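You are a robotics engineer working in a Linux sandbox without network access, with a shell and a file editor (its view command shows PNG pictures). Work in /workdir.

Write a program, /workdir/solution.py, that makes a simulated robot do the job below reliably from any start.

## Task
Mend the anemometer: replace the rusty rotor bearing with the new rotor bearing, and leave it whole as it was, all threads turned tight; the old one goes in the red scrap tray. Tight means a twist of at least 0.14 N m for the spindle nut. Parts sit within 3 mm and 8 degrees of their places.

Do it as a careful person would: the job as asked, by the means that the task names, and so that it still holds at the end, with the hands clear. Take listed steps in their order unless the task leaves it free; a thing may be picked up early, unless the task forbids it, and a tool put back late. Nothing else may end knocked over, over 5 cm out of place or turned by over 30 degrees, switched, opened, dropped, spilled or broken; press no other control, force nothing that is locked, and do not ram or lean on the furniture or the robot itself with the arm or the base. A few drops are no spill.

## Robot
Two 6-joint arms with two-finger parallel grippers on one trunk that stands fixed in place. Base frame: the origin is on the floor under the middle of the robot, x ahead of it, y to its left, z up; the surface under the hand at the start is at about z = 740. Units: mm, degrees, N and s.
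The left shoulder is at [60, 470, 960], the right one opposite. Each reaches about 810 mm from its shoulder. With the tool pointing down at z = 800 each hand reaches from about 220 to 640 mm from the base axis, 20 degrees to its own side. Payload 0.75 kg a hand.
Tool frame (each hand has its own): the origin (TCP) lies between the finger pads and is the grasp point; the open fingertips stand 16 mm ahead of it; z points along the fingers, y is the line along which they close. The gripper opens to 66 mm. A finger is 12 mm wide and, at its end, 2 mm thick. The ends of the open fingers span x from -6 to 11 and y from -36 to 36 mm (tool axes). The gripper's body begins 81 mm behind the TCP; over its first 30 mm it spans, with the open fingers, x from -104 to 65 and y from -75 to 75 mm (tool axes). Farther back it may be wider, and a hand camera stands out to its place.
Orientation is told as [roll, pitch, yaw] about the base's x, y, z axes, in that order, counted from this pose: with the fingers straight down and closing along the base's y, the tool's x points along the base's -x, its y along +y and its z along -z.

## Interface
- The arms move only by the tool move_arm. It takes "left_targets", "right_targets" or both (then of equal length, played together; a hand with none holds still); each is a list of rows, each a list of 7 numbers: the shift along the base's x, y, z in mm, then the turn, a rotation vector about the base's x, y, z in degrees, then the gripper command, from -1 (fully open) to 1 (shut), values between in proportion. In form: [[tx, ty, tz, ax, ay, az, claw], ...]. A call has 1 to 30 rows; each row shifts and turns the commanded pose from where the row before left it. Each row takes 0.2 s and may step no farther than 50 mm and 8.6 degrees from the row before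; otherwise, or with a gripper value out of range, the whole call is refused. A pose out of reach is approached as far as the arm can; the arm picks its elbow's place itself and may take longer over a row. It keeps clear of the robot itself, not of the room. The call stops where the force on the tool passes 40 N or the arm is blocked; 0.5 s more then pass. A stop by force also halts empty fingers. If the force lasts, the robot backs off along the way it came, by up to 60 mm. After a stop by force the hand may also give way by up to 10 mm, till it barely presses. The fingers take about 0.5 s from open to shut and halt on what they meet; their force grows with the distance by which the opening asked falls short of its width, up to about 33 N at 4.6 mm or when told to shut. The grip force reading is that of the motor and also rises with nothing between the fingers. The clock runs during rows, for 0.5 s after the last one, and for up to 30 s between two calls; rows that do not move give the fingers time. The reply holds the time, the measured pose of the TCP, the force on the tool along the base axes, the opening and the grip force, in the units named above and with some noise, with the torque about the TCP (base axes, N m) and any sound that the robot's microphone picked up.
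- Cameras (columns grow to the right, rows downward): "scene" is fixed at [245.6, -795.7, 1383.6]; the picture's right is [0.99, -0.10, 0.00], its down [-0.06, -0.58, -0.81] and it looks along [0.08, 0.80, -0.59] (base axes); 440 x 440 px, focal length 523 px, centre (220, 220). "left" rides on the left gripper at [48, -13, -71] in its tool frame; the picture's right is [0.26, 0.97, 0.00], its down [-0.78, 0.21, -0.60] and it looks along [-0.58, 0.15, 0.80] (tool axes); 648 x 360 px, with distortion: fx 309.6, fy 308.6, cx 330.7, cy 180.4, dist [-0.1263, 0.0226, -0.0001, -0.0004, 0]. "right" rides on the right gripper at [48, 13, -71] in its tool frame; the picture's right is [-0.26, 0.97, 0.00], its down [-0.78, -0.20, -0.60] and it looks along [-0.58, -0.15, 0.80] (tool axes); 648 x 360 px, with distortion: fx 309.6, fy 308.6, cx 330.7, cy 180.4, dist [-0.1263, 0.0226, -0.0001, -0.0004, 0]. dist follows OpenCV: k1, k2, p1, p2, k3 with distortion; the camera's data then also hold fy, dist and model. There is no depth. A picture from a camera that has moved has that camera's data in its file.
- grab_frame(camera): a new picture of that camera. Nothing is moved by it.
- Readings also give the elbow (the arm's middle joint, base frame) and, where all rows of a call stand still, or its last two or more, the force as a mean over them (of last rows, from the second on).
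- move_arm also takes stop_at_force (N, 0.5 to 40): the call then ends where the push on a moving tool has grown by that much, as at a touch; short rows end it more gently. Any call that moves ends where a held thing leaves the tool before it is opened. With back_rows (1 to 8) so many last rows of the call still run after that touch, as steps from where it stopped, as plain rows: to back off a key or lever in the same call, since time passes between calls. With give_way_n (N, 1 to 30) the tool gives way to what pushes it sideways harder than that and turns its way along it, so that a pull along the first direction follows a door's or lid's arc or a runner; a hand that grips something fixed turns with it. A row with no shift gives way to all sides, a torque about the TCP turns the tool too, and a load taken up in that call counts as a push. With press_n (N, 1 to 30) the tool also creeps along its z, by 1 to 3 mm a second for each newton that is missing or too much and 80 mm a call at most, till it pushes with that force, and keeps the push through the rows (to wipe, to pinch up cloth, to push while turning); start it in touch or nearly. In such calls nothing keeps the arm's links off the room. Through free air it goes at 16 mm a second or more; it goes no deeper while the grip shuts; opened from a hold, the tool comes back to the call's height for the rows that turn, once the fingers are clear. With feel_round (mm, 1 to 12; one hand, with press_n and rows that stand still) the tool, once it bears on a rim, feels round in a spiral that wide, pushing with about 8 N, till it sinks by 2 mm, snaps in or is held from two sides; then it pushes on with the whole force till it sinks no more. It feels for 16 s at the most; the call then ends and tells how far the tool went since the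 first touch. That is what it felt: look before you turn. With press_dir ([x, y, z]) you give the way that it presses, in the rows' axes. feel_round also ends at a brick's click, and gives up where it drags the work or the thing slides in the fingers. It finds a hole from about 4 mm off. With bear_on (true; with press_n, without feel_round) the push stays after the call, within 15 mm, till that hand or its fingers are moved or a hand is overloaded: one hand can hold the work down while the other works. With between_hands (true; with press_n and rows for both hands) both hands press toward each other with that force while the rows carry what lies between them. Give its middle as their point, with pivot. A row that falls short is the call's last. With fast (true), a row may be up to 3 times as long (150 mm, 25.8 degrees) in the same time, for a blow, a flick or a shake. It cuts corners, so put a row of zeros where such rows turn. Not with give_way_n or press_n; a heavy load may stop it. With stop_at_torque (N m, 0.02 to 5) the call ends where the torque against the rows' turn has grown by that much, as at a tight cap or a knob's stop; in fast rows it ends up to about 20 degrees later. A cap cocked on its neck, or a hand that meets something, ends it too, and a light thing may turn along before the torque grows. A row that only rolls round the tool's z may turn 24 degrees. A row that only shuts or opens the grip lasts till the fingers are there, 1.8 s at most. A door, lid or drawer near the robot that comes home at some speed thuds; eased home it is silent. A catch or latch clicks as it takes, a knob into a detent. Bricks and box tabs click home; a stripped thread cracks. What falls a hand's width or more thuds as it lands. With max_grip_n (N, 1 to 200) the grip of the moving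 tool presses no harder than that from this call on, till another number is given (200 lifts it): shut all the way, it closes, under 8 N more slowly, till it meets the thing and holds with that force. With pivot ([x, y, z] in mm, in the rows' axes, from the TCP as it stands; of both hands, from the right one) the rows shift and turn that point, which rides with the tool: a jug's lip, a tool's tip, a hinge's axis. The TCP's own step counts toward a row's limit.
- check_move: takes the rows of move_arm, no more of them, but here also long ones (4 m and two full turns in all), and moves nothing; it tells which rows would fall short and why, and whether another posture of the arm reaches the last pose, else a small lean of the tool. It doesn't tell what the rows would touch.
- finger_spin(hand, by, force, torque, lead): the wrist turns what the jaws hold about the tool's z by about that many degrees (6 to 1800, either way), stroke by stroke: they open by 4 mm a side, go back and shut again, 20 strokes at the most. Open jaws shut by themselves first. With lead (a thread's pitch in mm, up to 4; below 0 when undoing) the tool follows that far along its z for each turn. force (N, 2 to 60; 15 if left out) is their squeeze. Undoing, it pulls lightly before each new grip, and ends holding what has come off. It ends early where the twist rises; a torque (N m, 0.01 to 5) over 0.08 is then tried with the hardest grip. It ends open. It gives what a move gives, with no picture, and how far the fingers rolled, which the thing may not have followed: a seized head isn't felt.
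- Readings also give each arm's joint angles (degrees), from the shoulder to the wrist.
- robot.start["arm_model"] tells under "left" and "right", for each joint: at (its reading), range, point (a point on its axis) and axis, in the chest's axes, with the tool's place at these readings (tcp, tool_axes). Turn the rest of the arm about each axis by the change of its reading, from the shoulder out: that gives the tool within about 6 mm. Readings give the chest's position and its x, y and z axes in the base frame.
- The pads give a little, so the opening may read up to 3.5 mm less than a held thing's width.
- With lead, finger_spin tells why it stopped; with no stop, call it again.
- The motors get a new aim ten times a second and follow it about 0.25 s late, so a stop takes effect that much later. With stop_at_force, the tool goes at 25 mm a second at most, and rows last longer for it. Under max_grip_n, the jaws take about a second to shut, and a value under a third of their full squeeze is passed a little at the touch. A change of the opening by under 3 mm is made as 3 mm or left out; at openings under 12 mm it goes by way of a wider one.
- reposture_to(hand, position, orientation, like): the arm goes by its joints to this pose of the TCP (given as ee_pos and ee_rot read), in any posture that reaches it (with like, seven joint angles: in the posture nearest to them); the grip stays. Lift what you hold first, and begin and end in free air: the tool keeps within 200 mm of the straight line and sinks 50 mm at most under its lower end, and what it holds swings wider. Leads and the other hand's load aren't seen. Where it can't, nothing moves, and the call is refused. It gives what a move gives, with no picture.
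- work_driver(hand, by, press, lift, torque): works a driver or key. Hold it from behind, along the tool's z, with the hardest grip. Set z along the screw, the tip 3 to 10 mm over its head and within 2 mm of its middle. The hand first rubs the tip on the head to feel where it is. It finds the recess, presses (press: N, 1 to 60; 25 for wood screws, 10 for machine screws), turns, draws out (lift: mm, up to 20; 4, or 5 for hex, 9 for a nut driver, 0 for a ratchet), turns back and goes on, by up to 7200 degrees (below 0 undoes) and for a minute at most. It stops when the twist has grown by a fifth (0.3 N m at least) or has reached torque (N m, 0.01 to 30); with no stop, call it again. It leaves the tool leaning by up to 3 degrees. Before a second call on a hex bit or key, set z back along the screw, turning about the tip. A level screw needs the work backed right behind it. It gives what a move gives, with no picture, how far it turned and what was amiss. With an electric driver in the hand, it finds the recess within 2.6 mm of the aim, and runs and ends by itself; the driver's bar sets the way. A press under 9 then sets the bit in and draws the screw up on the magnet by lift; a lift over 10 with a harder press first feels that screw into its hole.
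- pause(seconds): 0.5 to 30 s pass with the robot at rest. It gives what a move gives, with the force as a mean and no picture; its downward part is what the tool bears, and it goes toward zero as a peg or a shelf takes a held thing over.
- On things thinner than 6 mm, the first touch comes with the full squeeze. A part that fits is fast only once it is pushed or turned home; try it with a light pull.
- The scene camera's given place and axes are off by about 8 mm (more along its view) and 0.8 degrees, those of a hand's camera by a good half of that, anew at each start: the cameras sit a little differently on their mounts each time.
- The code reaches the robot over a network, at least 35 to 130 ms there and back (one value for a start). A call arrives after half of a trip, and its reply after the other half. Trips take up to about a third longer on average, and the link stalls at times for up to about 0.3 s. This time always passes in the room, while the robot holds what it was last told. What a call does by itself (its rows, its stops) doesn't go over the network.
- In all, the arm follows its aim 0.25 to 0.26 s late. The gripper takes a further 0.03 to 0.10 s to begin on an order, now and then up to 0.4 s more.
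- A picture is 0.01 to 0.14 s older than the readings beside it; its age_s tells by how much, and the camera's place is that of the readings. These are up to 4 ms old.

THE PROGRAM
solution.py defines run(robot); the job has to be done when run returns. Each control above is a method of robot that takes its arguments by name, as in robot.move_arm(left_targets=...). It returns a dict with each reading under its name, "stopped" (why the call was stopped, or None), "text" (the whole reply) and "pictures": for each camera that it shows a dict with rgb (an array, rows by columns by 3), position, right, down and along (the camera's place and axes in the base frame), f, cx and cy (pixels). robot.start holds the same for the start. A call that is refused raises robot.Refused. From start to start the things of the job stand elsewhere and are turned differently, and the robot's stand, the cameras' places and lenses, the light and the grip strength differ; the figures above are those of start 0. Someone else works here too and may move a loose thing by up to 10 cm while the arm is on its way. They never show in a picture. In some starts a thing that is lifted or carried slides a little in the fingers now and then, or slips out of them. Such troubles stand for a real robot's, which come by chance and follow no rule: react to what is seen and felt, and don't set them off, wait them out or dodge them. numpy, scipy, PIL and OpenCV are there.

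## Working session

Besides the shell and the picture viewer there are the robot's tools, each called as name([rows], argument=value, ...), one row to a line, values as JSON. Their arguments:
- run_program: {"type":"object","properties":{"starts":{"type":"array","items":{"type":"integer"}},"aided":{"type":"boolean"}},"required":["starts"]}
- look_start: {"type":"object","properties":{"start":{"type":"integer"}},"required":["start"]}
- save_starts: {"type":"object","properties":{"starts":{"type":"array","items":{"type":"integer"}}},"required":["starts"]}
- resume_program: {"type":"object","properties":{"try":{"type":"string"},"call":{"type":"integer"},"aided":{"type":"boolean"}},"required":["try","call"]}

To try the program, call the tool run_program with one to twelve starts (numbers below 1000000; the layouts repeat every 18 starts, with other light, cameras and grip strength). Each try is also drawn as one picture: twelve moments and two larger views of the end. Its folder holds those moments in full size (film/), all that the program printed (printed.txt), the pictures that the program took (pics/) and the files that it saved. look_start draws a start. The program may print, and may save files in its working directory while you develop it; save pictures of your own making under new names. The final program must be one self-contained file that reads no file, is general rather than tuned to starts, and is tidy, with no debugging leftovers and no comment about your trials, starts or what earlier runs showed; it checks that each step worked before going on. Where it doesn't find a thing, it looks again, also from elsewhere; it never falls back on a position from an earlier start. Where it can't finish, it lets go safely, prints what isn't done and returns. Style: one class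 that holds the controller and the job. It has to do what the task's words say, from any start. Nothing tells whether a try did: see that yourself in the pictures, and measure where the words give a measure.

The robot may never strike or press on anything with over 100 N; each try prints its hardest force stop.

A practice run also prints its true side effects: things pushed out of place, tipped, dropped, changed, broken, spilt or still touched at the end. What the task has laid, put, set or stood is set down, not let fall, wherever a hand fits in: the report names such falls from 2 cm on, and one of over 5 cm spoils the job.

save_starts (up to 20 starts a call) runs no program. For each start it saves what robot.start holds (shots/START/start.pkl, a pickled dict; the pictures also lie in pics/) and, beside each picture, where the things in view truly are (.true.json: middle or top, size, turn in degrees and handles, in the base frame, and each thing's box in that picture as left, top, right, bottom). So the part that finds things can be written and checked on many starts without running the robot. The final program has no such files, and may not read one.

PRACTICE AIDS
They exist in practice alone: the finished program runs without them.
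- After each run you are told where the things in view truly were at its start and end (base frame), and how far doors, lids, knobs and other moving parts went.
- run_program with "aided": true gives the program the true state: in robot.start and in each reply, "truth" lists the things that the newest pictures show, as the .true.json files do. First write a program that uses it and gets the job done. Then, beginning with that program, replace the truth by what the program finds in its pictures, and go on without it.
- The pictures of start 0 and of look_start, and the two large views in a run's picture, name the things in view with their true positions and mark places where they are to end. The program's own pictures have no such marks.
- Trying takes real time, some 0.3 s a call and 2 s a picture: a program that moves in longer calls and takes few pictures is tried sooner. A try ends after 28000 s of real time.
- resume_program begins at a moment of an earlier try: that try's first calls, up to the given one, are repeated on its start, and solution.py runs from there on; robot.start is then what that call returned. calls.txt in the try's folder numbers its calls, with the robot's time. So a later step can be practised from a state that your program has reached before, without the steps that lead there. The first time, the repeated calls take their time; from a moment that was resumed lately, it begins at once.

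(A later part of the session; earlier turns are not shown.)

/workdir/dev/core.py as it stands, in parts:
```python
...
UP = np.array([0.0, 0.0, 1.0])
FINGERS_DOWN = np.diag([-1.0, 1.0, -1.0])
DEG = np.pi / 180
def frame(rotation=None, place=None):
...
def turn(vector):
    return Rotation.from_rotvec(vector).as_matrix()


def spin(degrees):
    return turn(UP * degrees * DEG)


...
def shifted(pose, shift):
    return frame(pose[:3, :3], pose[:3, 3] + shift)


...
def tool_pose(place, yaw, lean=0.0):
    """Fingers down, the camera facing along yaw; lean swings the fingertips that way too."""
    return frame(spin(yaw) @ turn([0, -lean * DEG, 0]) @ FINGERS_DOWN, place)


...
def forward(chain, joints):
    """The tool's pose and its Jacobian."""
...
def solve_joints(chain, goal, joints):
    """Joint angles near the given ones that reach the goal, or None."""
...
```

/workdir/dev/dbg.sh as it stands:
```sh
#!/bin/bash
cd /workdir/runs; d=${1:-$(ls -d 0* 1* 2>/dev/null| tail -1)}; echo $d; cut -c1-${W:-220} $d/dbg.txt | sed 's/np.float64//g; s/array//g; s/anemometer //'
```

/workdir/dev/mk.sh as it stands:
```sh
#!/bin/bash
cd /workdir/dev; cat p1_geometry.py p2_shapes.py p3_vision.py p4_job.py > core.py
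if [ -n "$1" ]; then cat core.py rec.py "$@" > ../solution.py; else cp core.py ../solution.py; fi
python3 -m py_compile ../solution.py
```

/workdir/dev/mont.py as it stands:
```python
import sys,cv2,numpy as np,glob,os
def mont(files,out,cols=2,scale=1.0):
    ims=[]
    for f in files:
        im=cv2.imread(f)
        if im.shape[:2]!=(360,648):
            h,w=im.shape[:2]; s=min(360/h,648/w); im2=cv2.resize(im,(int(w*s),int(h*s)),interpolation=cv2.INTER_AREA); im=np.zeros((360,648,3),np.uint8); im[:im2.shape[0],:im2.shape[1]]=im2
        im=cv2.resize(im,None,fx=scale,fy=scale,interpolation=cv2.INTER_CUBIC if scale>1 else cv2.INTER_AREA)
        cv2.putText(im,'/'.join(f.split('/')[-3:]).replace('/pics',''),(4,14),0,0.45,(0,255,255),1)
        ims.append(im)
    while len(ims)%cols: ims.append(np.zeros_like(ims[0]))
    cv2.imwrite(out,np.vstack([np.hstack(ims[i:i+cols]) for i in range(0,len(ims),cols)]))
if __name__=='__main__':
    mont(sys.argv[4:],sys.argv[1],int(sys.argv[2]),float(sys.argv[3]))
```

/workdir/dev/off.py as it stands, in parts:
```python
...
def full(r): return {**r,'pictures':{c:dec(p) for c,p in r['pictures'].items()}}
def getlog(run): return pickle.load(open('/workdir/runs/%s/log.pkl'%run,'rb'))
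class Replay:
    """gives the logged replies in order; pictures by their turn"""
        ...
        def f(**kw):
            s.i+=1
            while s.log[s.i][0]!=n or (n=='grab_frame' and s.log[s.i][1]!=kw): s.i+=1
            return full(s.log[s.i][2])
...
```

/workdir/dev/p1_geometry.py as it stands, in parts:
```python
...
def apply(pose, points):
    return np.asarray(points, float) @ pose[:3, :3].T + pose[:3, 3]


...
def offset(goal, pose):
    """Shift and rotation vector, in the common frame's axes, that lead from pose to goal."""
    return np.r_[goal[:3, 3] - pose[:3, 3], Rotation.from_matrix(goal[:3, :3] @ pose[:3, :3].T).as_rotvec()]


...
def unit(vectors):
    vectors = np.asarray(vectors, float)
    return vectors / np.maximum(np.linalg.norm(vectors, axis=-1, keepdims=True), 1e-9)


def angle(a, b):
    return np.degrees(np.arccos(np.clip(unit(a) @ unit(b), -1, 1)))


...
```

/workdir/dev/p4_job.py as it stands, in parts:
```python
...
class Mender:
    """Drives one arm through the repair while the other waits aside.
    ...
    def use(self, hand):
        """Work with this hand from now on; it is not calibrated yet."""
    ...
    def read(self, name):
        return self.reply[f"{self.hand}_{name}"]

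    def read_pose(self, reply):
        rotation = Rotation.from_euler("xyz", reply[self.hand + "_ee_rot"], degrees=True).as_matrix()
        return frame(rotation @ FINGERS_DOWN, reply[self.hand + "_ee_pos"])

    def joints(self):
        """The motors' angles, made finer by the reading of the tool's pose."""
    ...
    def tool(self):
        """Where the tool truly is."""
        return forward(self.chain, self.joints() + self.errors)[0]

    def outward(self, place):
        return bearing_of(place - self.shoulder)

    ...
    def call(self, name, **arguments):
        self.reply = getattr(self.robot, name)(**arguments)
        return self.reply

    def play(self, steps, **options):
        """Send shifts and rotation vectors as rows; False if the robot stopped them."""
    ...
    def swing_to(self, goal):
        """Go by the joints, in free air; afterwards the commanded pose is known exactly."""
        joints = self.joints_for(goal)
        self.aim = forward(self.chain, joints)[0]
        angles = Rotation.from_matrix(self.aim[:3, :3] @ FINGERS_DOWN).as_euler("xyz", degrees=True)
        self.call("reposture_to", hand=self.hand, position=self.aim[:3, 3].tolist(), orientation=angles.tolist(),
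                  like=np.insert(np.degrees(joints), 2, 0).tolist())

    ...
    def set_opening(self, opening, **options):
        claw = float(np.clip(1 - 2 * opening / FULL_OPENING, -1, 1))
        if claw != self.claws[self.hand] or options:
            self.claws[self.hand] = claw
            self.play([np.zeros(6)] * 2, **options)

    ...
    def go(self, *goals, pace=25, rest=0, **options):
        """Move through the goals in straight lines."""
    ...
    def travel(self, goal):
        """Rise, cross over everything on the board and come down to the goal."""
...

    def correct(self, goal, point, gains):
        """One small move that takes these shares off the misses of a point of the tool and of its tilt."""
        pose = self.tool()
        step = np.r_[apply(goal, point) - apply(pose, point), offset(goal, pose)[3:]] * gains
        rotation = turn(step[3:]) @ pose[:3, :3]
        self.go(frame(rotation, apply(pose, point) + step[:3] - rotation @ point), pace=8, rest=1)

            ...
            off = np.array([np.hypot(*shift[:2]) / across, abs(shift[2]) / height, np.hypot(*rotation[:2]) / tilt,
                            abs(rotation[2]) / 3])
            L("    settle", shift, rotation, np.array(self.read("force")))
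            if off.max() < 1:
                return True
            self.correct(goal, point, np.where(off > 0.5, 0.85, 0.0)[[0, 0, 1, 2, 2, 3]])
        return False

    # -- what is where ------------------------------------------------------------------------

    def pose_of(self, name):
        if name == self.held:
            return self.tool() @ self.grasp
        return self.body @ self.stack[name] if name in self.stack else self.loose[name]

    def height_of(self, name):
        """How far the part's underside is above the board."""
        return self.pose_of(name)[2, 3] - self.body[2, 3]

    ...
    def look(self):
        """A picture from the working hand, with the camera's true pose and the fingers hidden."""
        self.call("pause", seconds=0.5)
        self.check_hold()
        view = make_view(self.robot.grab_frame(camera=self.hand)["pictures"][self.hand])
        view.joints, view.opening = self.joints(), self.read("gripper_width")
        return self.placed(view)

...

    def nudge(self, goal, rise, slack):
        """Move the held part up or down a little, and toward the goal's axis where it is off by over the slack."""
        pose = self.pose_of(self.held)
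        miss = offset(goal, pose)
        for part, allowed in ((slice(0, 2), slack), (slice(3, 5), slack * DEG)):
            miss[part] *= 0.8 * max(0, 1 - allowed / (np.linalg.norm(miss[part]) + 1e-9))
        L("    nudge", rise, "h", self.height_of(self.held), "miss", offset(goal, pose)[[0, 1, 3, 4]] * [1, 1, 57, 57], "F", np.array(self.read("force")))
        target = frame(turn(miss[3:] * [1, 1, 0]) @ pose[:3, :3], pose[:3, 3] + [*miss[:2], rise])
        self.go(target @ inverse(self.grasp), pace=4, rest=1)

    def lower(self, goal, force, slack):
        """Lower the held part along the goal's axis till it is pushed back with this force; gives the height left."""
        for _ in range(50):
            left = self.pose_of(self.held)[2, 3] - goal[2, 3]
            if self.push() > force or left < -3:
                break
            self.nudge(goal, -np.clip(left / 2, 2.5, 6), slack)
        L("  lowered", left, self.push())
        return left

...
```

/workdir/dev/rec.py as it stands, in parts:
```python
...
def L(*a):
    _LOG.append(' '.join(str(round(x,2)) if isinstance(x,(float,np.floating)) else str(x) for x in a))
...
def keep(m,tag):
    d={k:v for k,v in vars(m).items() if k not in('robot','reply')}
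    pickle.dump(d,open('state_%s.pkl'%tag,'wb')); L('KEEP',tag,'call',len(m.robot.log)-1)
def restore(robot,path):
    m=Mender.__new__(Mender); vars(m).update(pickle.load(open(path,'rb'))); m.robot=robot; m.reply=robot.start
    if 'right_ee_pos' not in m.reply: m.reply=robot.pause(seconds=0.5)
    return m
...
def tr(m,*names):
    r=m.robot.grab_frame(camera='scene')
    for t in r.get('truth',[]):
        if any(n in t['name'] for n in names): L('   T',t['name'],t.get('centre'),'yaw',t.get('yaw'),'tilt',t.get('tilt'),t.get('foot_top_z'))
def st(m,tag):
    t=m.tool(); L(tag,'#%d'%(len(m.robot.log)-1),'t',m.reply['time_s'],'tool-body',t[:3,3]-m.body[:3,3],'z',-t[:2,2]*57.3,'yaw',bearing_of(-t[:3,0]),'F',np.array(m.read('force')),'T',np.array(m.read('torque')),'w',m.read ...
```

View /workdir/pics/m.png

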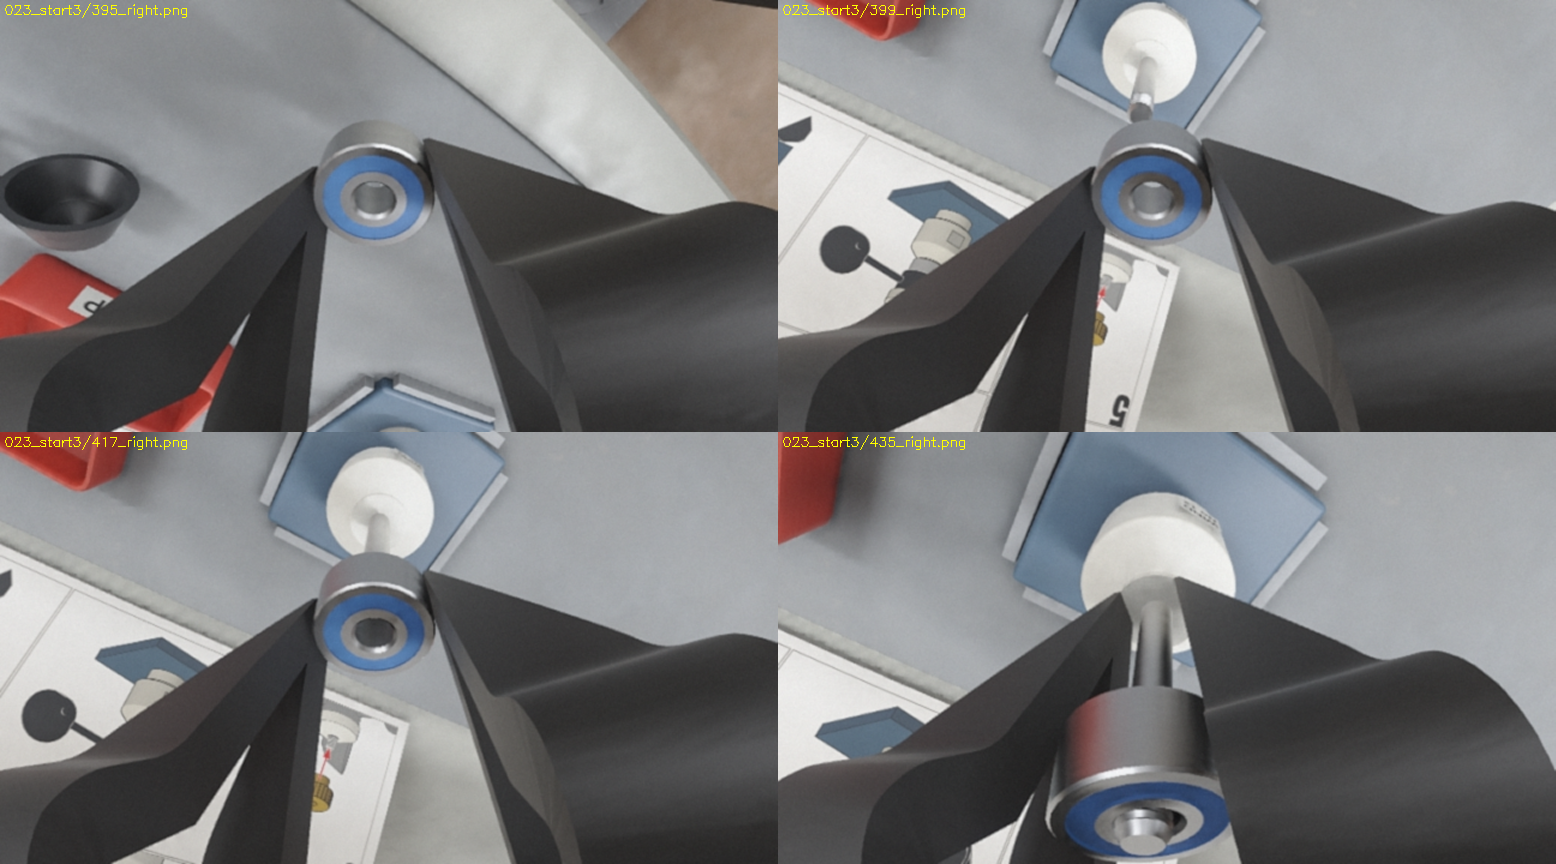

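```bash
cd /workdir/dev; python3 - <<'EOF'
from off import *
log=getlog('023_start3')
for i,(n,kw,r) in enumerate(log):
    if i>=38 and n=='move_arm': print(i,r['right_gripper_width'],r['right_finger_force'],r['right_force'],r['right_torque'])
print(log[50][2]['text'][:900])
EOF
cat > e9.py <<'EOF'
def mark(m,tag): m.call('pause',seconds=0.5); keep(m,tag)
def job(robot):
    m=restore(robot,'/workdir/runs/023_start3/state_touch.pkl')
    tr(m,'new'); st(m,'touch')
    m.held=None; m.set_opening(40); st(m,'open'); tr(m,'new'); m.call('pause',seconds=2); tr(m,'new'); m.look()
EOF
./mk.sh e9.py; grep -c . ../runs/023_start3/calls.txt; sed -n '366,372p' ../runs/023_start3/calls.txt | cut -c1-150
```

```text
38 27.2 19.0 [0.5, 0.7, 0.0] [-0.13, 0.02, -0.04]
39 27.2 19.4 [3.8, 4.5, 1.0] [-0.17, 0.07, 0.02]
40 27.2 19.2 [-5.8, -4.9, -2.5] [0.05, -0.19, 0.01]
41 27.2 19.6 [-3.0, -3.3, 1.3] [-0.11, 0.05, 0.01]
42 27.2 19.5 [3.8, 4.1, 7.5] [-0.21, 0.12, 0.01]
47 26.9 19.9 [-1.5, -2.1, 6.4] [-0.15, 0.1, -0.02]
48 26.9 19.8 [0.1, 0.4, 13.4] [-0.22, 0.14, 0.0]
50 26.9 18.3 [0.0, -1.0, 6.9] [-0.08, 0.06, -0.01]
51 26.9 18.7 [3.8, 4.7, 11.9] [-0.14, 0.14, 0.0]
52 26.5 17.3 [0.3, 2.0, 9.3] [-0.03, 0.01, -0.02]
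53 26.5 17.5 [4.0, 4.7, 12.3] [-0.11, 0.16, 0.0]
54 22.8 18.3 [-4.7, -4.0, 7.4] [0.13, -0.1, -0.01]
55 22.8 17.3 [0.0, -0.7, 9.2] [-0.07, 0.15, 0.01]
56 17.0 18.1 [-2.6, -0.8, 2.2] [-0.05, 0.04, -0.01]
57 15.0 18.2 [-2.2, -2.5, 4.7] [-0.11, 0.09, 0.01]
58 13.9 17.3 [-10.2, -11.0, 6.6] [0.4, -0.32, 0.02]
59 13.9 16.9 [-12.2, -13.3, 9.2] [0.35, -0.38, -0.03]
60 13.9 17.6 [-16.9, -17.5, 13.5] [0.29, -0.37, -0.07]
61 13.9 17.1 [-14.4, -13.1, 18.0] [0.19, -0.33, 0.0]
time_s: 495.1
left_ee_pos: [279.5, 380.7, 1085.5]
left_ee_rot: [-0.9, 0.2, 0.2]
left_force: [0.4, -0.4, 0.5]
left_torque: [-0.01, 0.03, 0.02]
left_gripper_width: 66.0
left_finger_force: 0.1
left_joint angles: [21.4, -23.0, 0.0, 108.1, 0.9, 94.8, 21.6]
left_elbow: [1.9, 493.0, 1259.1]
right_ee_pos: [454.3, -58.9, 872.6]
right_ee_rot: [2.0, -0.4, 44.6]
right_force: [0.0, -1.0, 6.9]
right_torque: [-0.08, 0.06, -0.01]
right_gripper_width: 26.9
right_finger_force: 18.3
right_joint angles: [45.5, 50.7, 0.0, 45.3, 2.0, 83.6, 0.6]
right_elbow: [249.1, -277.0, 1104.2]
right joints allow a turn about the tool's z of: [170.0, -170.0]
chest position: [0.2, 0.1, 960.0]
chest axes: [[1.0, 0.0, 0.0001], [0.0, 1.0, 0.0], [-0.0001, 0.0, 1.0]]
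391
366 486.9 s move_arm
367 488.1 s move_arm
368 489.2 s move_arm
369 489.3 s grab_frame
370 490.4 s pause
371 491.4 s pause
372 491.5 s grab_frame
```

resume_program(try="023_start3", call=370, aided=true)

```text
start 3: the program ran to its end; ended at 496 s after 7 calls; force stops 0; side effects: none; picture: runs/024_start3/film.png
truly, at the start (base frame, mm): new rotor bearing middle [341.0, -169.0, 757.0], turned 69.0 degrees; cup rotor middle [447.0, -79.0, 836.0], turned -90.0 degrees; rain cowl middle [450.0, -60.0, 853.0], turned -90.0 degrees; spindle nut middle [450.0, -60.0, 870.0], turned -90.0 degrees; rusty rotor bearing middle [450.0, -60.0, 819.0], turned -90.0 degrees; red scrap tray inside top [472.0, -237.0, 754.0], turned -94.0 degrees; scrap tray middle [472.0, -237.0, 764.0], turned -94.0 degrees; anemometer body middle [450.0, -60.0, 811.0], turned -90.0 degrees; anemometer kit board middle [420.0, -60.0, 749.0], turned -90.0 degrees; anemometer leaflet middle [698.0, -155.0, 873.0], turned -90.0 degrees
truly, at the end (base frame, mm): new rotor bearing middle [451.0, -58.0, 875.0], turned 65.0 degrees; cup rotor middle [363.0, -342.0, 771.0], turned -137.0 degrees; rain cowl middle [529.0, -361.0, 757.0], turned -63.0 degrees; spindle nut middle [301.0, -99.0, 760.0], turned 40.0 degrees; anemometer body middle [450.0, -59.0, 811.0], turned -91.0 degrees; anemometer kit board middle [420.0, -60.0, 749.0], turned -90.0 degrees; scrap tray middle [472.0, -237.0, 764.0], turned -94.0 degrees; anemometer leaflet middle [698.0, -155.0, 873.0], turned -90.0 degrees
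```

```bash
cd /workdir/dev; W=190 ./dbg.sh | sed 's/  */ /g' | head -150
```

```text
024_start3
touch #1 t 490.4 tool-body [ 2.37 2.93 137.57] z [-0.47 -0.63] yaw 45.8 F [2.8 3.9 8.2] T [-0.2 0.1 0.04] w 26.9 g 19.2
open #2 t 492.4 tool-body [ 2.26 2.81 137.56] z [-0.41 -0.58] yaw 45.8 F [ 1.3 2.1 -0.7] T [-0.08 -0.01 0. ] w 40.1 g 0.1
 T new rotor bearing [451.0, -58.0, 875.0] yaw 65.0 tilt 10 [865.0, 885.0]
 T new rotor bearing [451.0, -58.0, 875.0] yaw 65.0 tilt 10 [865.0, 885.0]
```

```bash
cd /workdir/dev; cat > e9.py <<'EOF'
def mark(m,tag): m.call('pause',seconds=0.5); keep(m,tag)
def job(robot):
    m=restore(robot,'/workdir/runs/023_start3/state_down.pkl')
    tr(m,'new'); st(m,'touch')
    m.held=None; m.set_opening(50); st(m,'open'); m.go(shifted(m.tool(),UP*60)); tr(m,'new','body'); m.call('pause',seconds=2); tr(m,'new'); m.look()
EOF
./mk.sh e9.py
```

```text
(no output)
```

resume_program(try="023_start3", call=391, aided=true)

```text
start 3: the program ran to its end; ended at 518 s after 8 calls; force stops 0; side effects: none; picture: runs/025_start3/film.png
truly, at the start (base frame, mm): new rotor bearing middle [341.0, -169.0, 757.0], turned 69.0 degrees; cup rotor middle [447.0, -79.0, 836.0], turned -90.0 degrees; rain cowl middle [450.0, -60.0, 853.0], turned -90.0 degrees; spindle nut middle [450.0, -60.0, 870.0], turned -90.0 degrees; rusty rotor bearing middle [450.0, -60.0, 819.0], turned -90.0 degrees; red scrap tray inside top [472.0, -237.0, 754.0], turned -94.0 degrees; scrap tray middle [472.0, -237.0, 764.0], turned -94.0 degrees; anemometer body middle [450.0, -60.0, 811.0], turned -90.0 degrees; anemometer kit board middle [420.0, -60.0, 749.0], turned -90.0 degrees; anemometer leaflet middle [698.0, -155.0, 873.0],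 turned -90.0 degrees
truly, at the end (base frame, mm): new rotor bearing middle [451.0, -59.0, 861.0], turned 76.0 degrees; cup rotor middle [363.0, -342.0, 771.0], turned -137.0 degrees; rain cowl middle [529.0, -361.0, 757.0], turned -63.0 degrees; spindle nut middle [301.0, -99.0, 760.0], turned 40.0 degrees; rusty rotor bearing middle [472.0, -235.0, 761.0], turned -154.0 degrees; anemometer body middle [451.0, -59.0, 811.0], turned -91.0 degrees; anemometer kit board middle [420.0, -60.0, 749.0], turned -90.0 degrees; scrap tray middle [472.0, -237.0, 764.0], turned -94.0 degrees; anemometer leaflet middle [698.0, -155.0, 873.0], turned -90.0 degrees
```

```bash
cd /workdir/dev; W=190 ./dbg.sh | sed 's/  */ /g' | head -150;  python3 mont.py /workdir/pics/m.png 2 1.2 $(ls ../runs/024_start3/pics/*right.png | tail -1) $(ls ../runs/025_start3/pics/*right.png | tail -1)
```

```text
025_start3
 T new rotor bearing [451.0, -58.0, 862.0] yaw 76.0 tilt 6 [853.0, 870.0]
touch #1 t 511.4 tool-body [ 0.35 0.82 78.69] z [0.76 0.96] yaw 45.8 F [-16.1 -15.6 16.3] T [ 0.13 -0.38 0.01] w 13.9 g 17.1
open #2 t 512.7 tool-body [ 2.51 2.32 67.8 ] z [0.54 0.74] yaw 45.94 F [-3.7 -3.3 1.5] T [-0.14 0.04 0.04] w 49.6 g 0.0
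 T new rotor bearing [451.0, -59.0, 861.0] yaw 76.0 tilt 5 [853.0, 870.0]
 T body [451.0, -59.0, 811.0] yaw -91.0 tilt 0 [750.0, 871.0]
 T new rotor bearing [451.0, -59.0, 861.0] yaw 76.0 tilt 5 [853.0, 870.0]
```

View /workdir/pics/m.png

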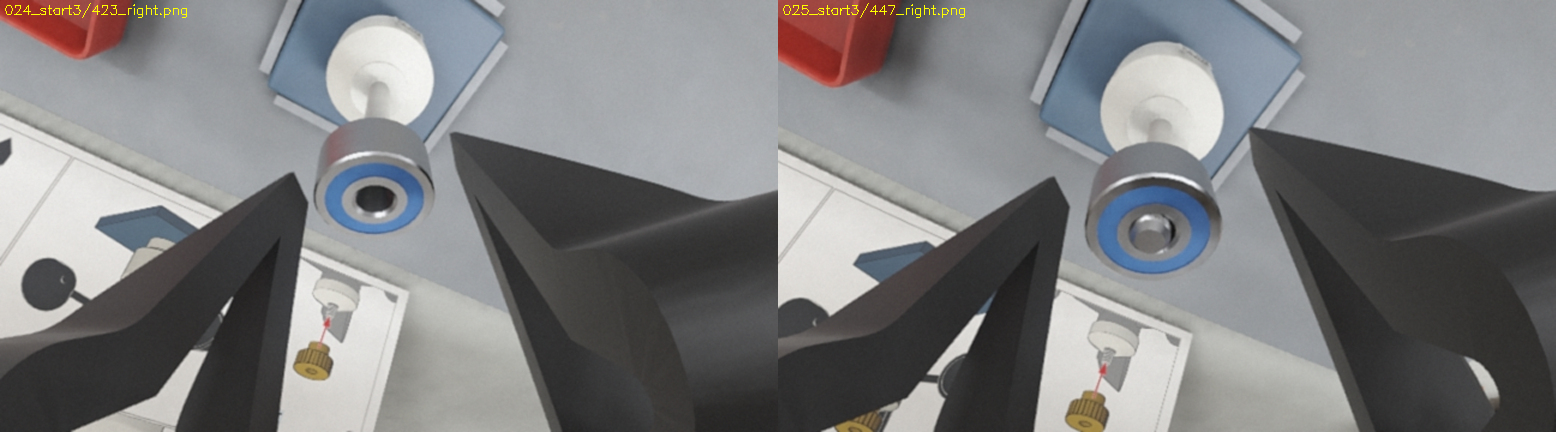

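```bash
cd /workdir/dev; cat > t20.py <<'EOF'
from off import *
log=getlog('012_start3'); m=Mender(Replay('012_start3')); m.use('right')
aims=[];Q=[]
for n,kw,r in log[1:]:
    if n=='reposture_to':
        aim=frame(Rotation.from_euler('xyz',kw['orientation'],degrees=True).as_matrix()@FINGERS_DOWN,kw['position']); print(kw['position'],kw['orientation'])
    elif n=='move_arm' and 'right_targets' in kw:
        for row in kw['right_targets']: aim=frame(turn(np.radians(row[3:6]))@aim[:3,:3],aim[:3,3]+row[:3])
        m.reply=r; aims.append(aim); Q.append(m.joints())
Q=np.array(Q)
def err(f): return np.degrees(Q-np.array([solve_joints(m.chain,f(a),q) for a,q in zip(aims,Q)]))
e0=err(lambda a:a); print('plain',e0.std(0),np.diff(e0,axis=0).std(0))
for qn in (0.5,1,2):
    for name,fn in(('round',np.round),('floor',np.floor)):
        e=err(lambda a:frame(a[:3,:3],fn(a[:3,3]/qn)*qn)); print(qn,name,e.std(0),np.diff(e,axis=0).std(0))
for a,e in list(zip(aims,e0))[44:]: print(a[:3,3],Rotation.from_matrix(a[:3,:3]@FINGERS_DOWN).as_euler('xyz',degrees=True),e)
EOF
python3 t20.py
```

```text
[399.9991079125647, -110.00093596682169, 979.9996546792728] [3.5979166084292038e-09, -1.1587396815507884e-10, 44.99999995323088]
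plain [0.1  0.45 0.64 0.06 0.43 0.09] [0.06 0.2  0.53 0.05 0.41 0.08]
0.5 round [0.1  0.45 0.66 0.06 0.43 0.09] [0.06 0.22 0.59 0.05 0.43 0.08]
0.5 floor [0.1  0.46 0.66 0.06 0.43 0.09] [0.07 0.24 0.57 0.05 0.41 0.09]
1 round [0.11 0.48 0.73 0.06 0.47 0.1 ] [0.07 0.3  0.65 0.05 0.45 0.09]
1 floor [0.1  0.47 0.67 0.06 0.42 0.1 ] [0.07 0.27 0.63 0.05 0.42 0.09]
2 round [0.11 0.55 0.86 0.06 0.5  0.11] [0.1  0.55 1.13 0.05 0.63 0.12]
2 floor [0.11 0.55 0.85 0.06 0.49 0.1 ] [0.09 0.53 1.09 0.05 0.6  0.1 ]
[456.43 -53.33 914.72] [ 0.07 -0.41 45.1 ] [-0.    1.37  0.25 -0.03  0.02 -0.11]
[455.71 -54.09 914.71] [ 0.06 -0.11 45.1 ] [-0.    1.37  0.25 -0.03 -0.28 -0.11]
[454.84 -53.26 914.71] [ 0.06 -0.11 45.22] [-0.15  1.33  0.32  0.06 -0.3  -0.14]
[453.97 -52.44 914.71] [ 0.06 -0.11 45.34] [-0.27  1.26  0.44  0.06 -0.34 -0.13]
[453.09 -51.62 914.71] [ 0.06 -0.11 45.46] [-0.26  1.34  0.3  -0.02  0.    0.09]
[452.21 -50.79 914.71] [ 0.06 -0.11 45.58] [-0.34  1.35 -0.65  0.06  0.64 -0.16]
[451.34 -49.98 914.71] [ 0.06 -0.11 45.7 ] [-0.34  1.32 -0.53  0.06  0.58 -0.14]
[452.21 -50.8  914.71] [ 0.06 -0.11 45.58] [-0.22  1.32 -0.52  0.06  0.57 -0.14]
[453.09 -51.62 914.71] [ 0.06 -0.11 45.46] [-0.09  1.37 -0.59  0.06  0.65 -0.23]
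[453.97 -52.44 914.71] [ 0.06 -0.11 45.34] [-0.02  1.37 -0.57  0.06  0.64 -0.37]
[454.84 -53.27 914.71] [ 0.06 -0.11 45.22] [-0.09  1.36  0.75  0.07 -0.18 -0.27]
[455.71 -54.09 914.71] [ 0.06 -0.11 45.1 ] [ 0.02  1.34  0.89  0.07 -0.29 -0.28]
[456.58 -54.92 914.71] [ 0.06 -0.11 44.98] [ 0.03  1.28  1.    0.07 -0.33 -0.29]
[457.45 -55.75 914.71] [ 0.06 -0.11 44.86] [ 0.16  1.27  1.   -0.12 -0.32  0.01]
[456.58 -54.92 914.71] [ 0.06 -0.11 44.98] [ 0.04  1.27  0.99 -0.11 -0.31  0.11]
[455.71 -54.1  914.71] [ 0.06 -0.11 45.1 ] [-0.09  1.2   1.08 -0.02 -0.4   0.  ]
[454.83 -53.27 914.71] [ 0.06 -0.11 45.22] [-0.22  1.2   1.01 -0.02 -0.36 -0.01]
```

```bash
cd /workdir/dev; cat >> t20.py <<'EOF'
print()
R=[r for n,kw,r in log[1:] if n=='move_arm' and 'right_targets' in kw]
T=np.array([forward(m.chain,q)[1].T@np.r_[np.array(r['right_force'])/1000,r['right_torque']] for q,r in zip(Q,R)])
for j in range(6):
    k=np.polyfit(e0[:,j],T[:,j],1); print(j,k,(T[:,j]-np.polyval(k,e0[:,j])).std(),T[:,j].std())
for i in range(0,61): print(i,np.degrees(Q[i,[1,2,4]]),e0[i,[1,2,4]],T[i,[1,2,4]],R[i]['time_s'])
EOF
python3 t20.py | sed -n '26,200p'
```

```text
0 [0.36 0.04] 0.2611161434567735 0.2635885081932593
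1 [-0.48  0.61] 1.0394306255074615 1.0610808473269429
2 [-0.15 -0.12] 1.734498722923225 1.7371306962964486
3 [-0.47 -0.03] 0.10041926195456127 0.10397722117941055
4 [ 1.36 -0.38] 1.4352451713844145 1.5472434154586006
5 [0.03 0.  ] 0.018822501357435684 0.01905208388012953
0 [52.73 33.52 93.72] [ 0.84 -0.05  0.55] [1.66 2.71 2.32] 6.3
1 [53.01 34.09 93.38] [0.62 0.52 0.21] [1.64 3.04 2.72] 7.3
2 [53.31 33.95 93.28] [0.42 0.38 0.11] [-0.49  0.67  1.23] 8.3
3 [53.64 34.12 93.13] [ 0.25  0.55 -0.04] [-0.81 -0.78 -0.4 ] 9.2
4 [54.19 34.52 92.69] [ 0.3   0.96 -0.48] [-0.7  -0.86 -0.56] 10.2
5 [54.83 34.07 93.16] [ 0.45  0.51 -0.01] [0.23 1.22 1.41] 11.2
6 [55.   32.97 94.1 ] [ 1.11 -0.59  0.93] [1.43 2.94 2.76] 12.1
7 [55.12 32.01 94.34] [ 1.73 -1.56  1.17] [-1.01 -1.4  -1.11] 13.1
8 [55.06 32.29 94.13] [ 2.17 -1.28  0.96] [-1.25 -2.29 -2.08] 14.1
9 [54.55 33.88 93.15] [ 2.17  0.3  -0.02] [-0.88 -2.94 -3.1 ] 15.1
10 [54.04 34.05 93.09] [ 2.15  0.47 -0.07] [-1.3  -3.13 -3.05] 16.0
11 [53.9  34.09 93.19] [2.52 0.51 0.03] [ 0.51 -0.88 -1.43] 17.0
12 [53.16 33.78 93.34] [2.28 0.19 0.18] [-0.59 -2.2  -2.37] 17.9
13 [53.07 34.24 93.28] [1.69 0.65 0.13] [1.85 1.53 0.65] 18.9
14 [53.1  34.55 92.91] [ 1.23  0.96 -0.25] [-0.06 -1.08 -1.31] 19.9
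15 [53.1  34.46 93.11] [ 0.73  0.87 -0.05] [0.78 0.96 0.7 ] 20.9
16 [53.1  34.7  93.26] [0.73 0.6  0.1 ] [-1.47 -1.86 -1.32] 21.8
17 [53.06 35.05 93.17] [0.68 0.45 0.02] [0.19 0.3  0.26] 22.8
18 [53.17 35.17 93.53] [0.79 0.08 0.37] [1.36 2.79 2.51] 23.8
19 [53.09 36.61 92.6 ] [ 0.72  1.02 -0.56] [ 0.03 -0.3  -0.42] 24.7
20 [53.16 36.59 92.93] [ 0.79  0.49 -0.23] [0.69 1.01 0.75] 25.7
21 [53.13 36.46 93.2 ] [0.75 0.87 0.04] [1.72 2.61 2.06] 26.7
22 [53.15 36.38 93.16] [0.77 1.29 0.  ] [0.8  1.35 1.18] 27.6
23 [53.15 35.72 93.01] [ 0.78  1.12 -0.15] [0.23 0.67 0.71] 28.6
24 [53.27 34.31 93.27] [0.9  0.22 0.12] [-1.36 -1.5  -0.94] 29.6
25 [53.37 33.44 93.73] [ 0.99 -0.15  0.58] [1.45 2.81 2.56] 30.5
26 [53.77 32.12 94.  ] [ 1.4  -0.98  0.84] [-1.18 -1.04 -0.51] 31.5
27 [53.8  32.08 93.99] [ 1.43 -0.51  0.83] [1.1  1.24 0.89] 32.5
28 [53.72 33.91 92.84] [ 1.35  0.82 -0.32] [-1.37 -2.73 -2.5 ] 33.4
29 [53.73 34.45 92.89] [ 1.35  0.85 -0.27] [-0.56 -1.88 -2.01] 34.4
30 [53.67 35.23 92.76] [ 1.3   1.13 -0.39] [-0.57 -2.42 -2.61] 35.4
31 [53.65 34.79 93.74] [1.28 0.69 0.29] [1.93 1.95 1.11] 36.4
32 [53.63 34.88 93.66] [ 1.26  0.78 -0.1 ] [-0.86 -2.19 -2.13] 37.3
33 [53.66 34.91 94.11] [1.29 0.8  0.06] [1.3  1.36 0.79] 38.3
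34 [53.6  34.99 94.  ] [ 1.23  0.89 -0.35] [-1.38 -2.11 -1.67] 39.3
35 [53.65 34.84 94.39] [ 1.28  0.73 -0.26] [1.09 0.81 0.22] 40.2
36 [53.66 34.15 94.96] [1.29 0.04 0.61] [1.67 2.27 1.72] 41.2
37 [53.65 33.88 94.74] [ 1.28 -0.22  0.69] [1.43 2.43 2.1 ] 42.2
38 [53.65 33.9  94.31] [ 1.28 -0.21  0.56] [0.73 0.82 0.58] 43.1
39 [53.61 34.23 93.51] [1.24 0.13 0.06] [-1.26 -1.82 -1.4 ] 44.1
40 [53.64 34.18 93.55] [1.27 0.08 0.4 ] [0.7  0.89 0.63] 45.1
41 [53.67 33.91 93.38] [ 1.3  -0.2   0.53] [1.05 1.67 1.43] 46.0
42 [53.77 33.32 93.37] [ 1.4  -0.79  0.82] [-1.53 -1.38 -0.7 ] 47.1
43 [53.79 34.49 92.67] [ 1.43  0.38 -0.18] [-1.52 -2.4  -1.96] 48.1
44 [53.74 34.36 93.17] [1.37 0.25 0.02] [-0.49 -0.58 -0.45] 49.0
45 [53.74 34.36 93.17] [ 1.37  0.25 -0.28] [-0.53 -1.16 -1.16] 50.0
46 [53.7  34.43 93.15] [ 1.33  0.32 -0.3 ] [-0.93 -1.38 -1.17] 51.0
47 [53.63 34.55 93.11] [ 1.26  0.44 -0.34] [-0.07 -0.85 -1.07] 52.0
48 [53.7  34.41 93.45] [1.34 0.3  0.  ] [1.18 1.11 0.58] 52.9
49 [53.72 33.46 94.09] [ 1.35 -0.65  0.64] [0.1  0.56 0.67] 53.9
50 [53.68 33.58 94.03] [ 1.32 -0.53  0.58] [0.02 0.58 0.75] 54.9
51 [53.69 33.59 94.01] [ 1.32 -0.52  0.57] [-1.34 -1.7  -1.25] 55.8
52 [53.74 33.52 94.1 ] [ 1.37 -0.59  0.65] [-0.66 -0.82 -0.56] 56.8
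53 [53.74 33.54 94.09] [ 1.37 -0.57  0.64] [-0.75 -0.93 -0.65] 57.8
54 [53.73 34.87 93.27] [ 1.36  0.75 -0.18] [-0.85 -2.29 -2.25] 58.7
55 [53.71 35.   93.15] [ 1.34  0.89 -0.29] [-1.15 -2.37 -2.15] 59.7
56 [53.65 35.12 93.12] [ 1.28  1.   -0.33] [-0.45 -1.23 -1.24] 60.7
57 [53.63 35.12 93.13] [ 1.27  1.   -0.32] [-0.39 -1.79 -1.95] 61.6
58 [53.63 35.11 93.14] [ 1.27  0.99 -0.31] [1.47 1.48 0.82] 62.6
59 [53.56 35.2  93.04] [ 1.2   1.08 -0.4 ] [0.26 0.26 0.15] 63.6
60 [53.57 35.13 93.09] [ 1.2   1.01 -0.36] [ 0.44  0.2  -0.07] 64.5
```

```bash
cd /workdir/dev; cat > e10.py <<'EOF'
def job(robot):
    m=Mender(robot); m.use('left'); m.go(tool_pose([280,380,1080],0)); m.use('right')
    m.swing_to(tool_pose([400,-110,980],45))
    m.go(tool_pose([455,-55,915],45))
    r=np.array([0.69,0.724,0]); t=np.array([-0.724,0.69,0])
    for d in (np.zeros(6),)*4: m.play([d])
    for d in (np.r_[-0.25*r,0,0,0],np.r_[0,0,-0.4,0,0,0],np.r_[0,0,0,t*0.08*DEG],np.r_[0.3*t,0,0,0]):
        for s in [1]*24+[-1]*24: m.play([d*s])
EOF
./mk.sh e10.py; cat > t21.py <<'EOF'
from off import *
run=sys.argv[1]; log=getlog(run); m=Mender(Replay(run)); m.use('right')
aims=[];Q=[];P=[]
for n,kw,r in log[1:]:
    if n=='reposture_to':
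        aim=frame(Rotation.from_euler('xyz',kw['orientation'],degrees=True).as_matrix()@FINGERS_DOWN,kw['position'])
    elif n=='move_arm' and 'right_targets' in kw:
        for row in kw['right_targets']: aim=frame(turn(np.radians(row[3:6]))@aim[:3,:3],aim[:3,3]+row[:3])
        m.reply=r; aims.append(aim); Q.append(m.joints()); P.append(m.read_pose(r))
Q=np.degrees(Q); C=np.degrees([solve_joints(m.chain,a,np.radians(q)) for a,q in zip(aims,Q)])
R=spin(-46.4); PA=np.array([R@a[:3,3] for a in aims]); PM=np.array([R@a[:3,3] for a in P])
def plot(a,b,name,W=1500,H=125):
    im=np.full((H,W,3),255,np.uint8); lo,hi=min(a.min(),b.min()),max(a.max(),b.max())
    for y,c in((a,(255,0,0)),(b,(0,0,255))):
        p=np.int32(np.c_[np.linspace(5,W-5,len(y)),H-8-(y-lo)/(hi-lo)*(H-16)]); cv2.polylines(im,[p],False,c,1,cv2.LINE_AA)
        for q in p: cv2.circle(im,tuple(q),2,c,-1)
    cv2.putText(im,'%s range %.2f'%(name,hi-lo),(5,14),0,0.5,(0,0,0),1); im[-1]=0; return im
ims=[plot(C[:,j],Q[:,j],'j%d'%j) for j in(0,1,2,4)]+[plot(C[:,[1,2,4]].sum(1),Q[:,[1,2,4]].sum(1),'pitch')]+[plot(PA[:,k],PM[:,k],'rtz'[k]) for k in range(3)]
cv2.imwrite('/workdir/pics/m.png',np.vstack(ims))
EOF
```

```text
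(no output)
```

run_program(starts=[3], aided=true)

```text
start 3: the program ran to its end; ended at 158 s after 199 calls; force stops 0; side effects: none; picture: runs/026_start3/film.png
truly, at the start (base frame, mm): new rotor bearing middle [341.0, -169.0, 757.0], turned 69.0 degrees; cup rotor middle [447.0, -79.0, 836.0], turned -90.0 degrees; rain cowl middle [450.0, -60.0, 853.0], turned -90.0 degrees; spindle nut middle [450.0, -60.0, 870.0], turned -90.0 degrees; rusty rotor bearing middle [450.0, -60.0, 819.0], turned -90.0 degrees; red scrap tray inside top [472.0, -237.0, 754.0], turned -94.0 degrees; scrap tray middle [472.0, -237.0, 764.0], turned -94.0 degrees; anemometer body middle [450.0, -60.0, 811.0], turned -90.0 degrees; anemometer kit board middle [420.0, -60.0, 749.0], turned -90.0 degrees; anemometer leaflet middle [698.0, -155.0, 873.0], turned -90.0 degrees
truly, at the end (base frame, mm): new rotor bearing middle [341.0, -169.0, 757.0], turned 69.0 degrees; cup rotor middle [447.0, -79.0, 836.0], turned -90.0 degrees; rain cowl middle [450.0, -60.0, 853.0], turned -90.0 degrees; spindle nut middle [450.0, -60.0, 870.0], turned -90.0 degrees; red scrap tray inside top [472.0, -237.0, 754.0], turned -94.0 degrees; anemometer body middle [450.0, -60.0, 811.0], turned -90.0 degrees; anemometer kit board middle [420.0, -60.0, 749.0], turned -90.0 degrees; scrap tray middle [472.0, -237.0, 764.0], turned -94.0 degrees; anemometer leaflet middle [698.0, -155.0, 873.0], turned -90.0 degrees
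```

```bash
cd /workdir/dev; python3 t21.py 026_start3
```

```text
(no output)
```

View /workdir/pics/m.png

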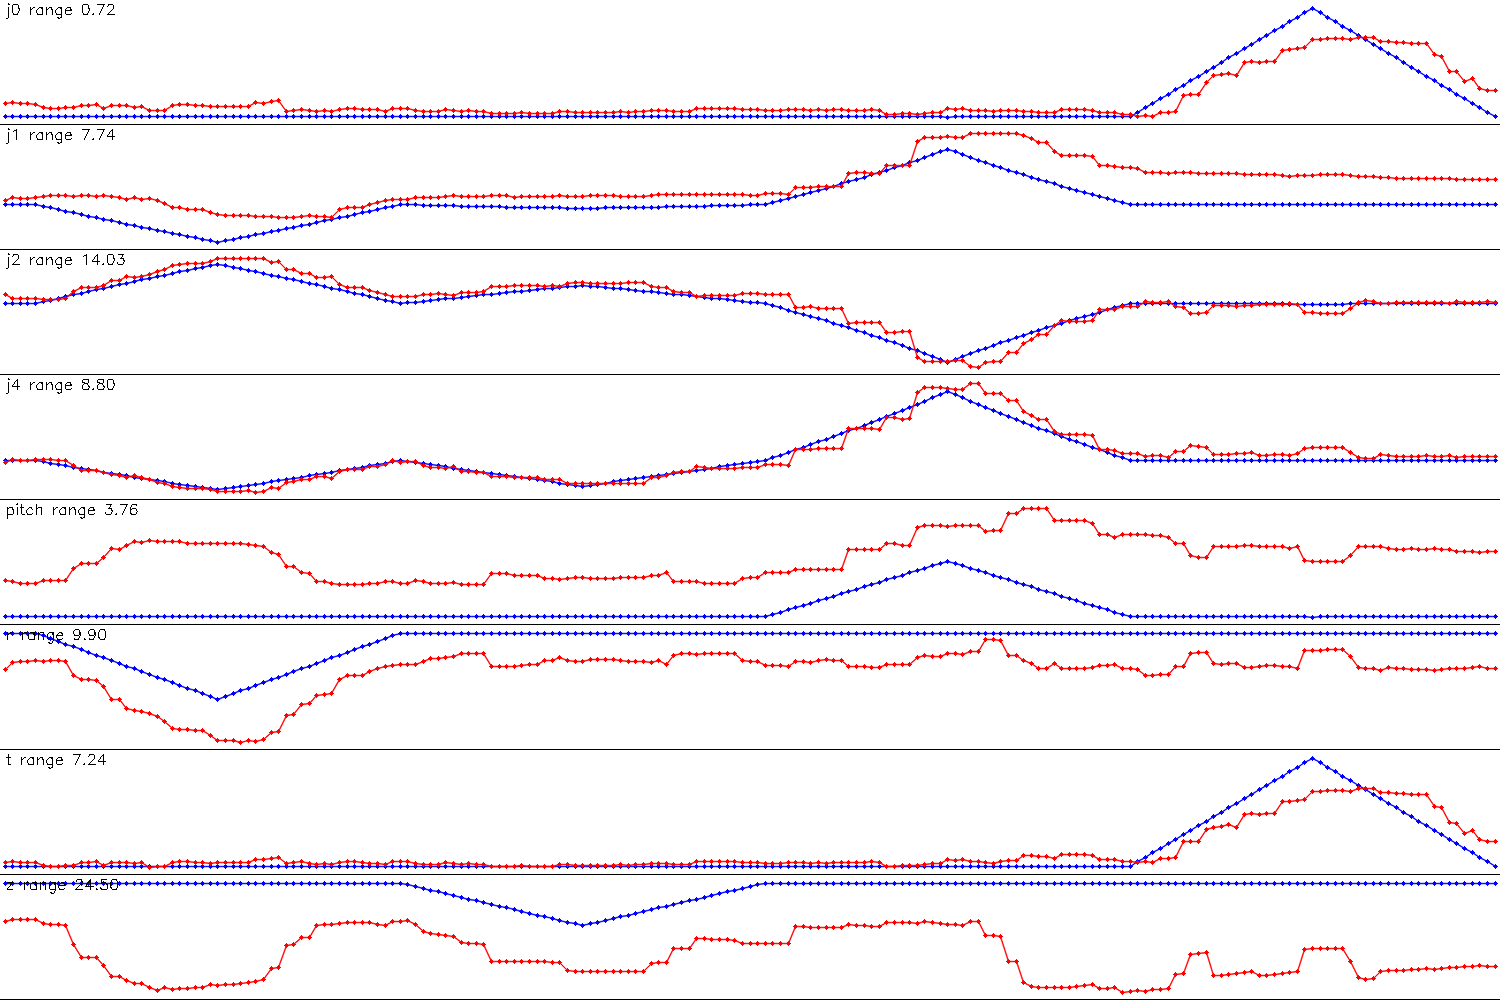

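```bash
cd /workdir/dev; python3 - <<'EOF'
s=open('p4_job.py').read()
a=s.index('    def correct(self, goal'); b=s.index('    # -- what is where')
s=s[:a]+'''    def miss(self, goal, point):
        """What a point of the tool lacks of its place in the goal, and the tool of its orientation."""
        pose = self.tool()
        return np.r_[apply(goal, point) - apply(pose, point), offset(goal, pose)[3:]]

    def trim(self, point, shift, rotation, rise=0.0):
        """A small move of a point of the tool.

        The shift is made by the elbow and the wrist alone, as the big joints stick and then jump.
        """
        pose, jacobian = forward(self.chain, self.joints() + self.errors)
        jacobian[:3] += np.cross(jacobian[3:].T, pose[:3, :3] @ point).T
        change = np.linalg.solve(jacobian, np.r_[UP * rise, rotation])
        change[2:5] += np.linalg.solve(jacobian[:3, 2:5], shift)
        joints = solve_joints(self.chain, self.aim, self.joints())
        joints = self.joints() if joints is None else joints
        step = offset(forward(self.chain, joints + change)[0], forward(self.chain, joints)[0])
        count = int(max(np.linalg.norm(step[:3]) / 6, np.linalg.norm(step[3:]) / (5 * DEG))) + 1
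        if not self.play([step / count] * count + [np.zeros(6)]):
            raise InterruptedError("the arm met something")

    def settle(self, goal, point=np.zeros(3), across=1.0, height=2.0, tilt=1.0, tries=8):
        """Bring a point of the tool to its place in the goal against the joints' friction."""
        for _ in range(tries):
            miss = self.miss(goal, point)
            L("    settle", miss * U, np.array(self.read("force")))
            if (np.hypot(*miss[:2]) < across and abs(miss[2]) < height and np.hypot(*miss[3:5]) < tilt * DEG
                    and abs(miss[5]) < 3 * DEG):
                return
            rotation = np.r_[beyond(miss[3:5], 0.7 * tilt * DEG), beyond(miss[5:], DEG)]
            self.trim(point, 0.85 * np.r_[miss[:2], beyond(miss[2:3], height / 3)], rotation)

'''+s[b:]
a=s.index('    def nudge(self'); b=s.index('    def lower(self')
s=s[:a]+'''    def nudge(self, goal, rise, slack):
        """Move the held part up or down a little, and toward the goal's axis where it is off by over the slack."""
        miss = offset(goal, self.pose_of(self.held))
        L("    nudge", rise, "h", self.height_of(self.held), "miss", miss[[0, 1, 3, 4]] * [1, 1, 57, 57], "F", np.array(self.read("force")))
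        self.trim(self.grasp[:3, 3], np.r_[0.8 * beyond(miss[:2], slack), 0],
                  np.r_[0.7 * beyond(miss[3:5], 1.5 * DEG), 0], rise)

'''+s[b:]
open('p4_job.py','w').write(s)
s=open('p1_geometry.py').read()
s=s.replace('''def angle(a, b):
    return np.degrees(np.arccos(np.clip(unit(a) @ unit(b), -1, 1)))
''','''def beyond(vector, slack):
    """The vector, shortened by the slack."""
    return unit(vector) * max(0.0, np.linalg.norm(vector) - slack)
''')
open('p1_geometry.py','w').write(s)
EOF
cat > e10.py <<'EOF'
def job(robot):
    m=Mender(robot); m.use('left'); m.go(tool_pose([280,380,1080],0)); m.use('right')
    m.swing_to(tool_pose([400,-110,980],45))
    m.body=frame(None,[0,0,750]); P=np.array([1.8,0,20]); m.held=None
    for place,far in (([395,-5],[330,-200]),([515,-130],[450,-300]),([330,-130],[300,-250])):
      for swing in (0,145,-40):
        yaw=m.outward(np.r_[place,0])+swing
        def G(h): return tool_pose([*place,750+h],yaw)@frame(None,-P)
        m.travel(tool_pose([*far,920],30)); m.travel(G(143)); L('--',place,swing)
        m.settle(G(133),P,across=1,height=3)
        out=[]
        for k in range(8):
            miss=m.miss(G(121),P); m.trim(P,np.r_[0.8*beyond(miss[:2],0.2),0],np.r_[0.7*beyond(miss[3:5],1.5*DEG),0],-2.5)
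            miss=m.miss(G(121),P); out.append((round(-miss[2],1),round(np.hypot(*miss[:2]),1)))
        L('   descent',*['%.0f:%.1f'%o for o in out],'tilt',np.hypot(*miss[3:5])/DEG)
EOF
./mk.sh e10.py
```

```text
(no output)
```

run_program(starts=[10], aided=true)

```text
start 10: the program ran to its end; ended at 178 s after 126 calls; force stops 0; side effects: none; picture: runs/027_start10/film.png
truly, at the start (base frame, mm): new rotor bearing middle [357.0, -217.0, 757.0], turned 144.0 degrees; cup rotor middle [447.0, -79.0, 836.0], turned -90.0 degrees; rain cowl middle [450.0, -60.0, 853.0], turned -90.0 degrees; spindle nut middle [450.0, -60.0, 870.0], turned -90.0 degrees; rusty rotor bearing middle [450.0, -60.0, 819.0], turned -90.0 degrees; red scrap tray inside top [490.0, -320.0, 754.0], turned -90.0 degrees; anemometer body middle [450.0, -60.0, 811.0], turned -90.0 degrees; scrap tray middle [490.0, -320.0, 764.0], turned -90.0 degrees; anemometer kit board middle [420.0, -60.0, 749.0], turned -90.0 degrees
truly, at the end (base frame, mm): new rotor bearing middle [357.0, -217.0, 757.0], turned 144.0 degrees; cup rotor middle [447.0, -79.0, 836.0], turned -90.0 degrees; rain cowl middle [450.0, -60.0, 853.0], turned -90.0 degrees; spindle nut middle [450.0, -60.0, 870.0], turned -90.0 degrees; rusty rotor bearing middle [450.0, -60.0, 819.0], turned -90.0 degrees; red scrap tray inside top [490.0, -320.0, 754.0], turned -90.0 degrees; anemometer body middle [450.0, -60.0, 811.0], turned -90.0 degrees; anemometer kit board middle [420.0, -60.0, 749.0], turned -90.0 degrees; scrap tray middle [490.0, -320.0, 764.0], turned -90.0 degrees; anemometer leaflet middle [703.0, 0.0, 873.0], turned -90.0 degrees
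```

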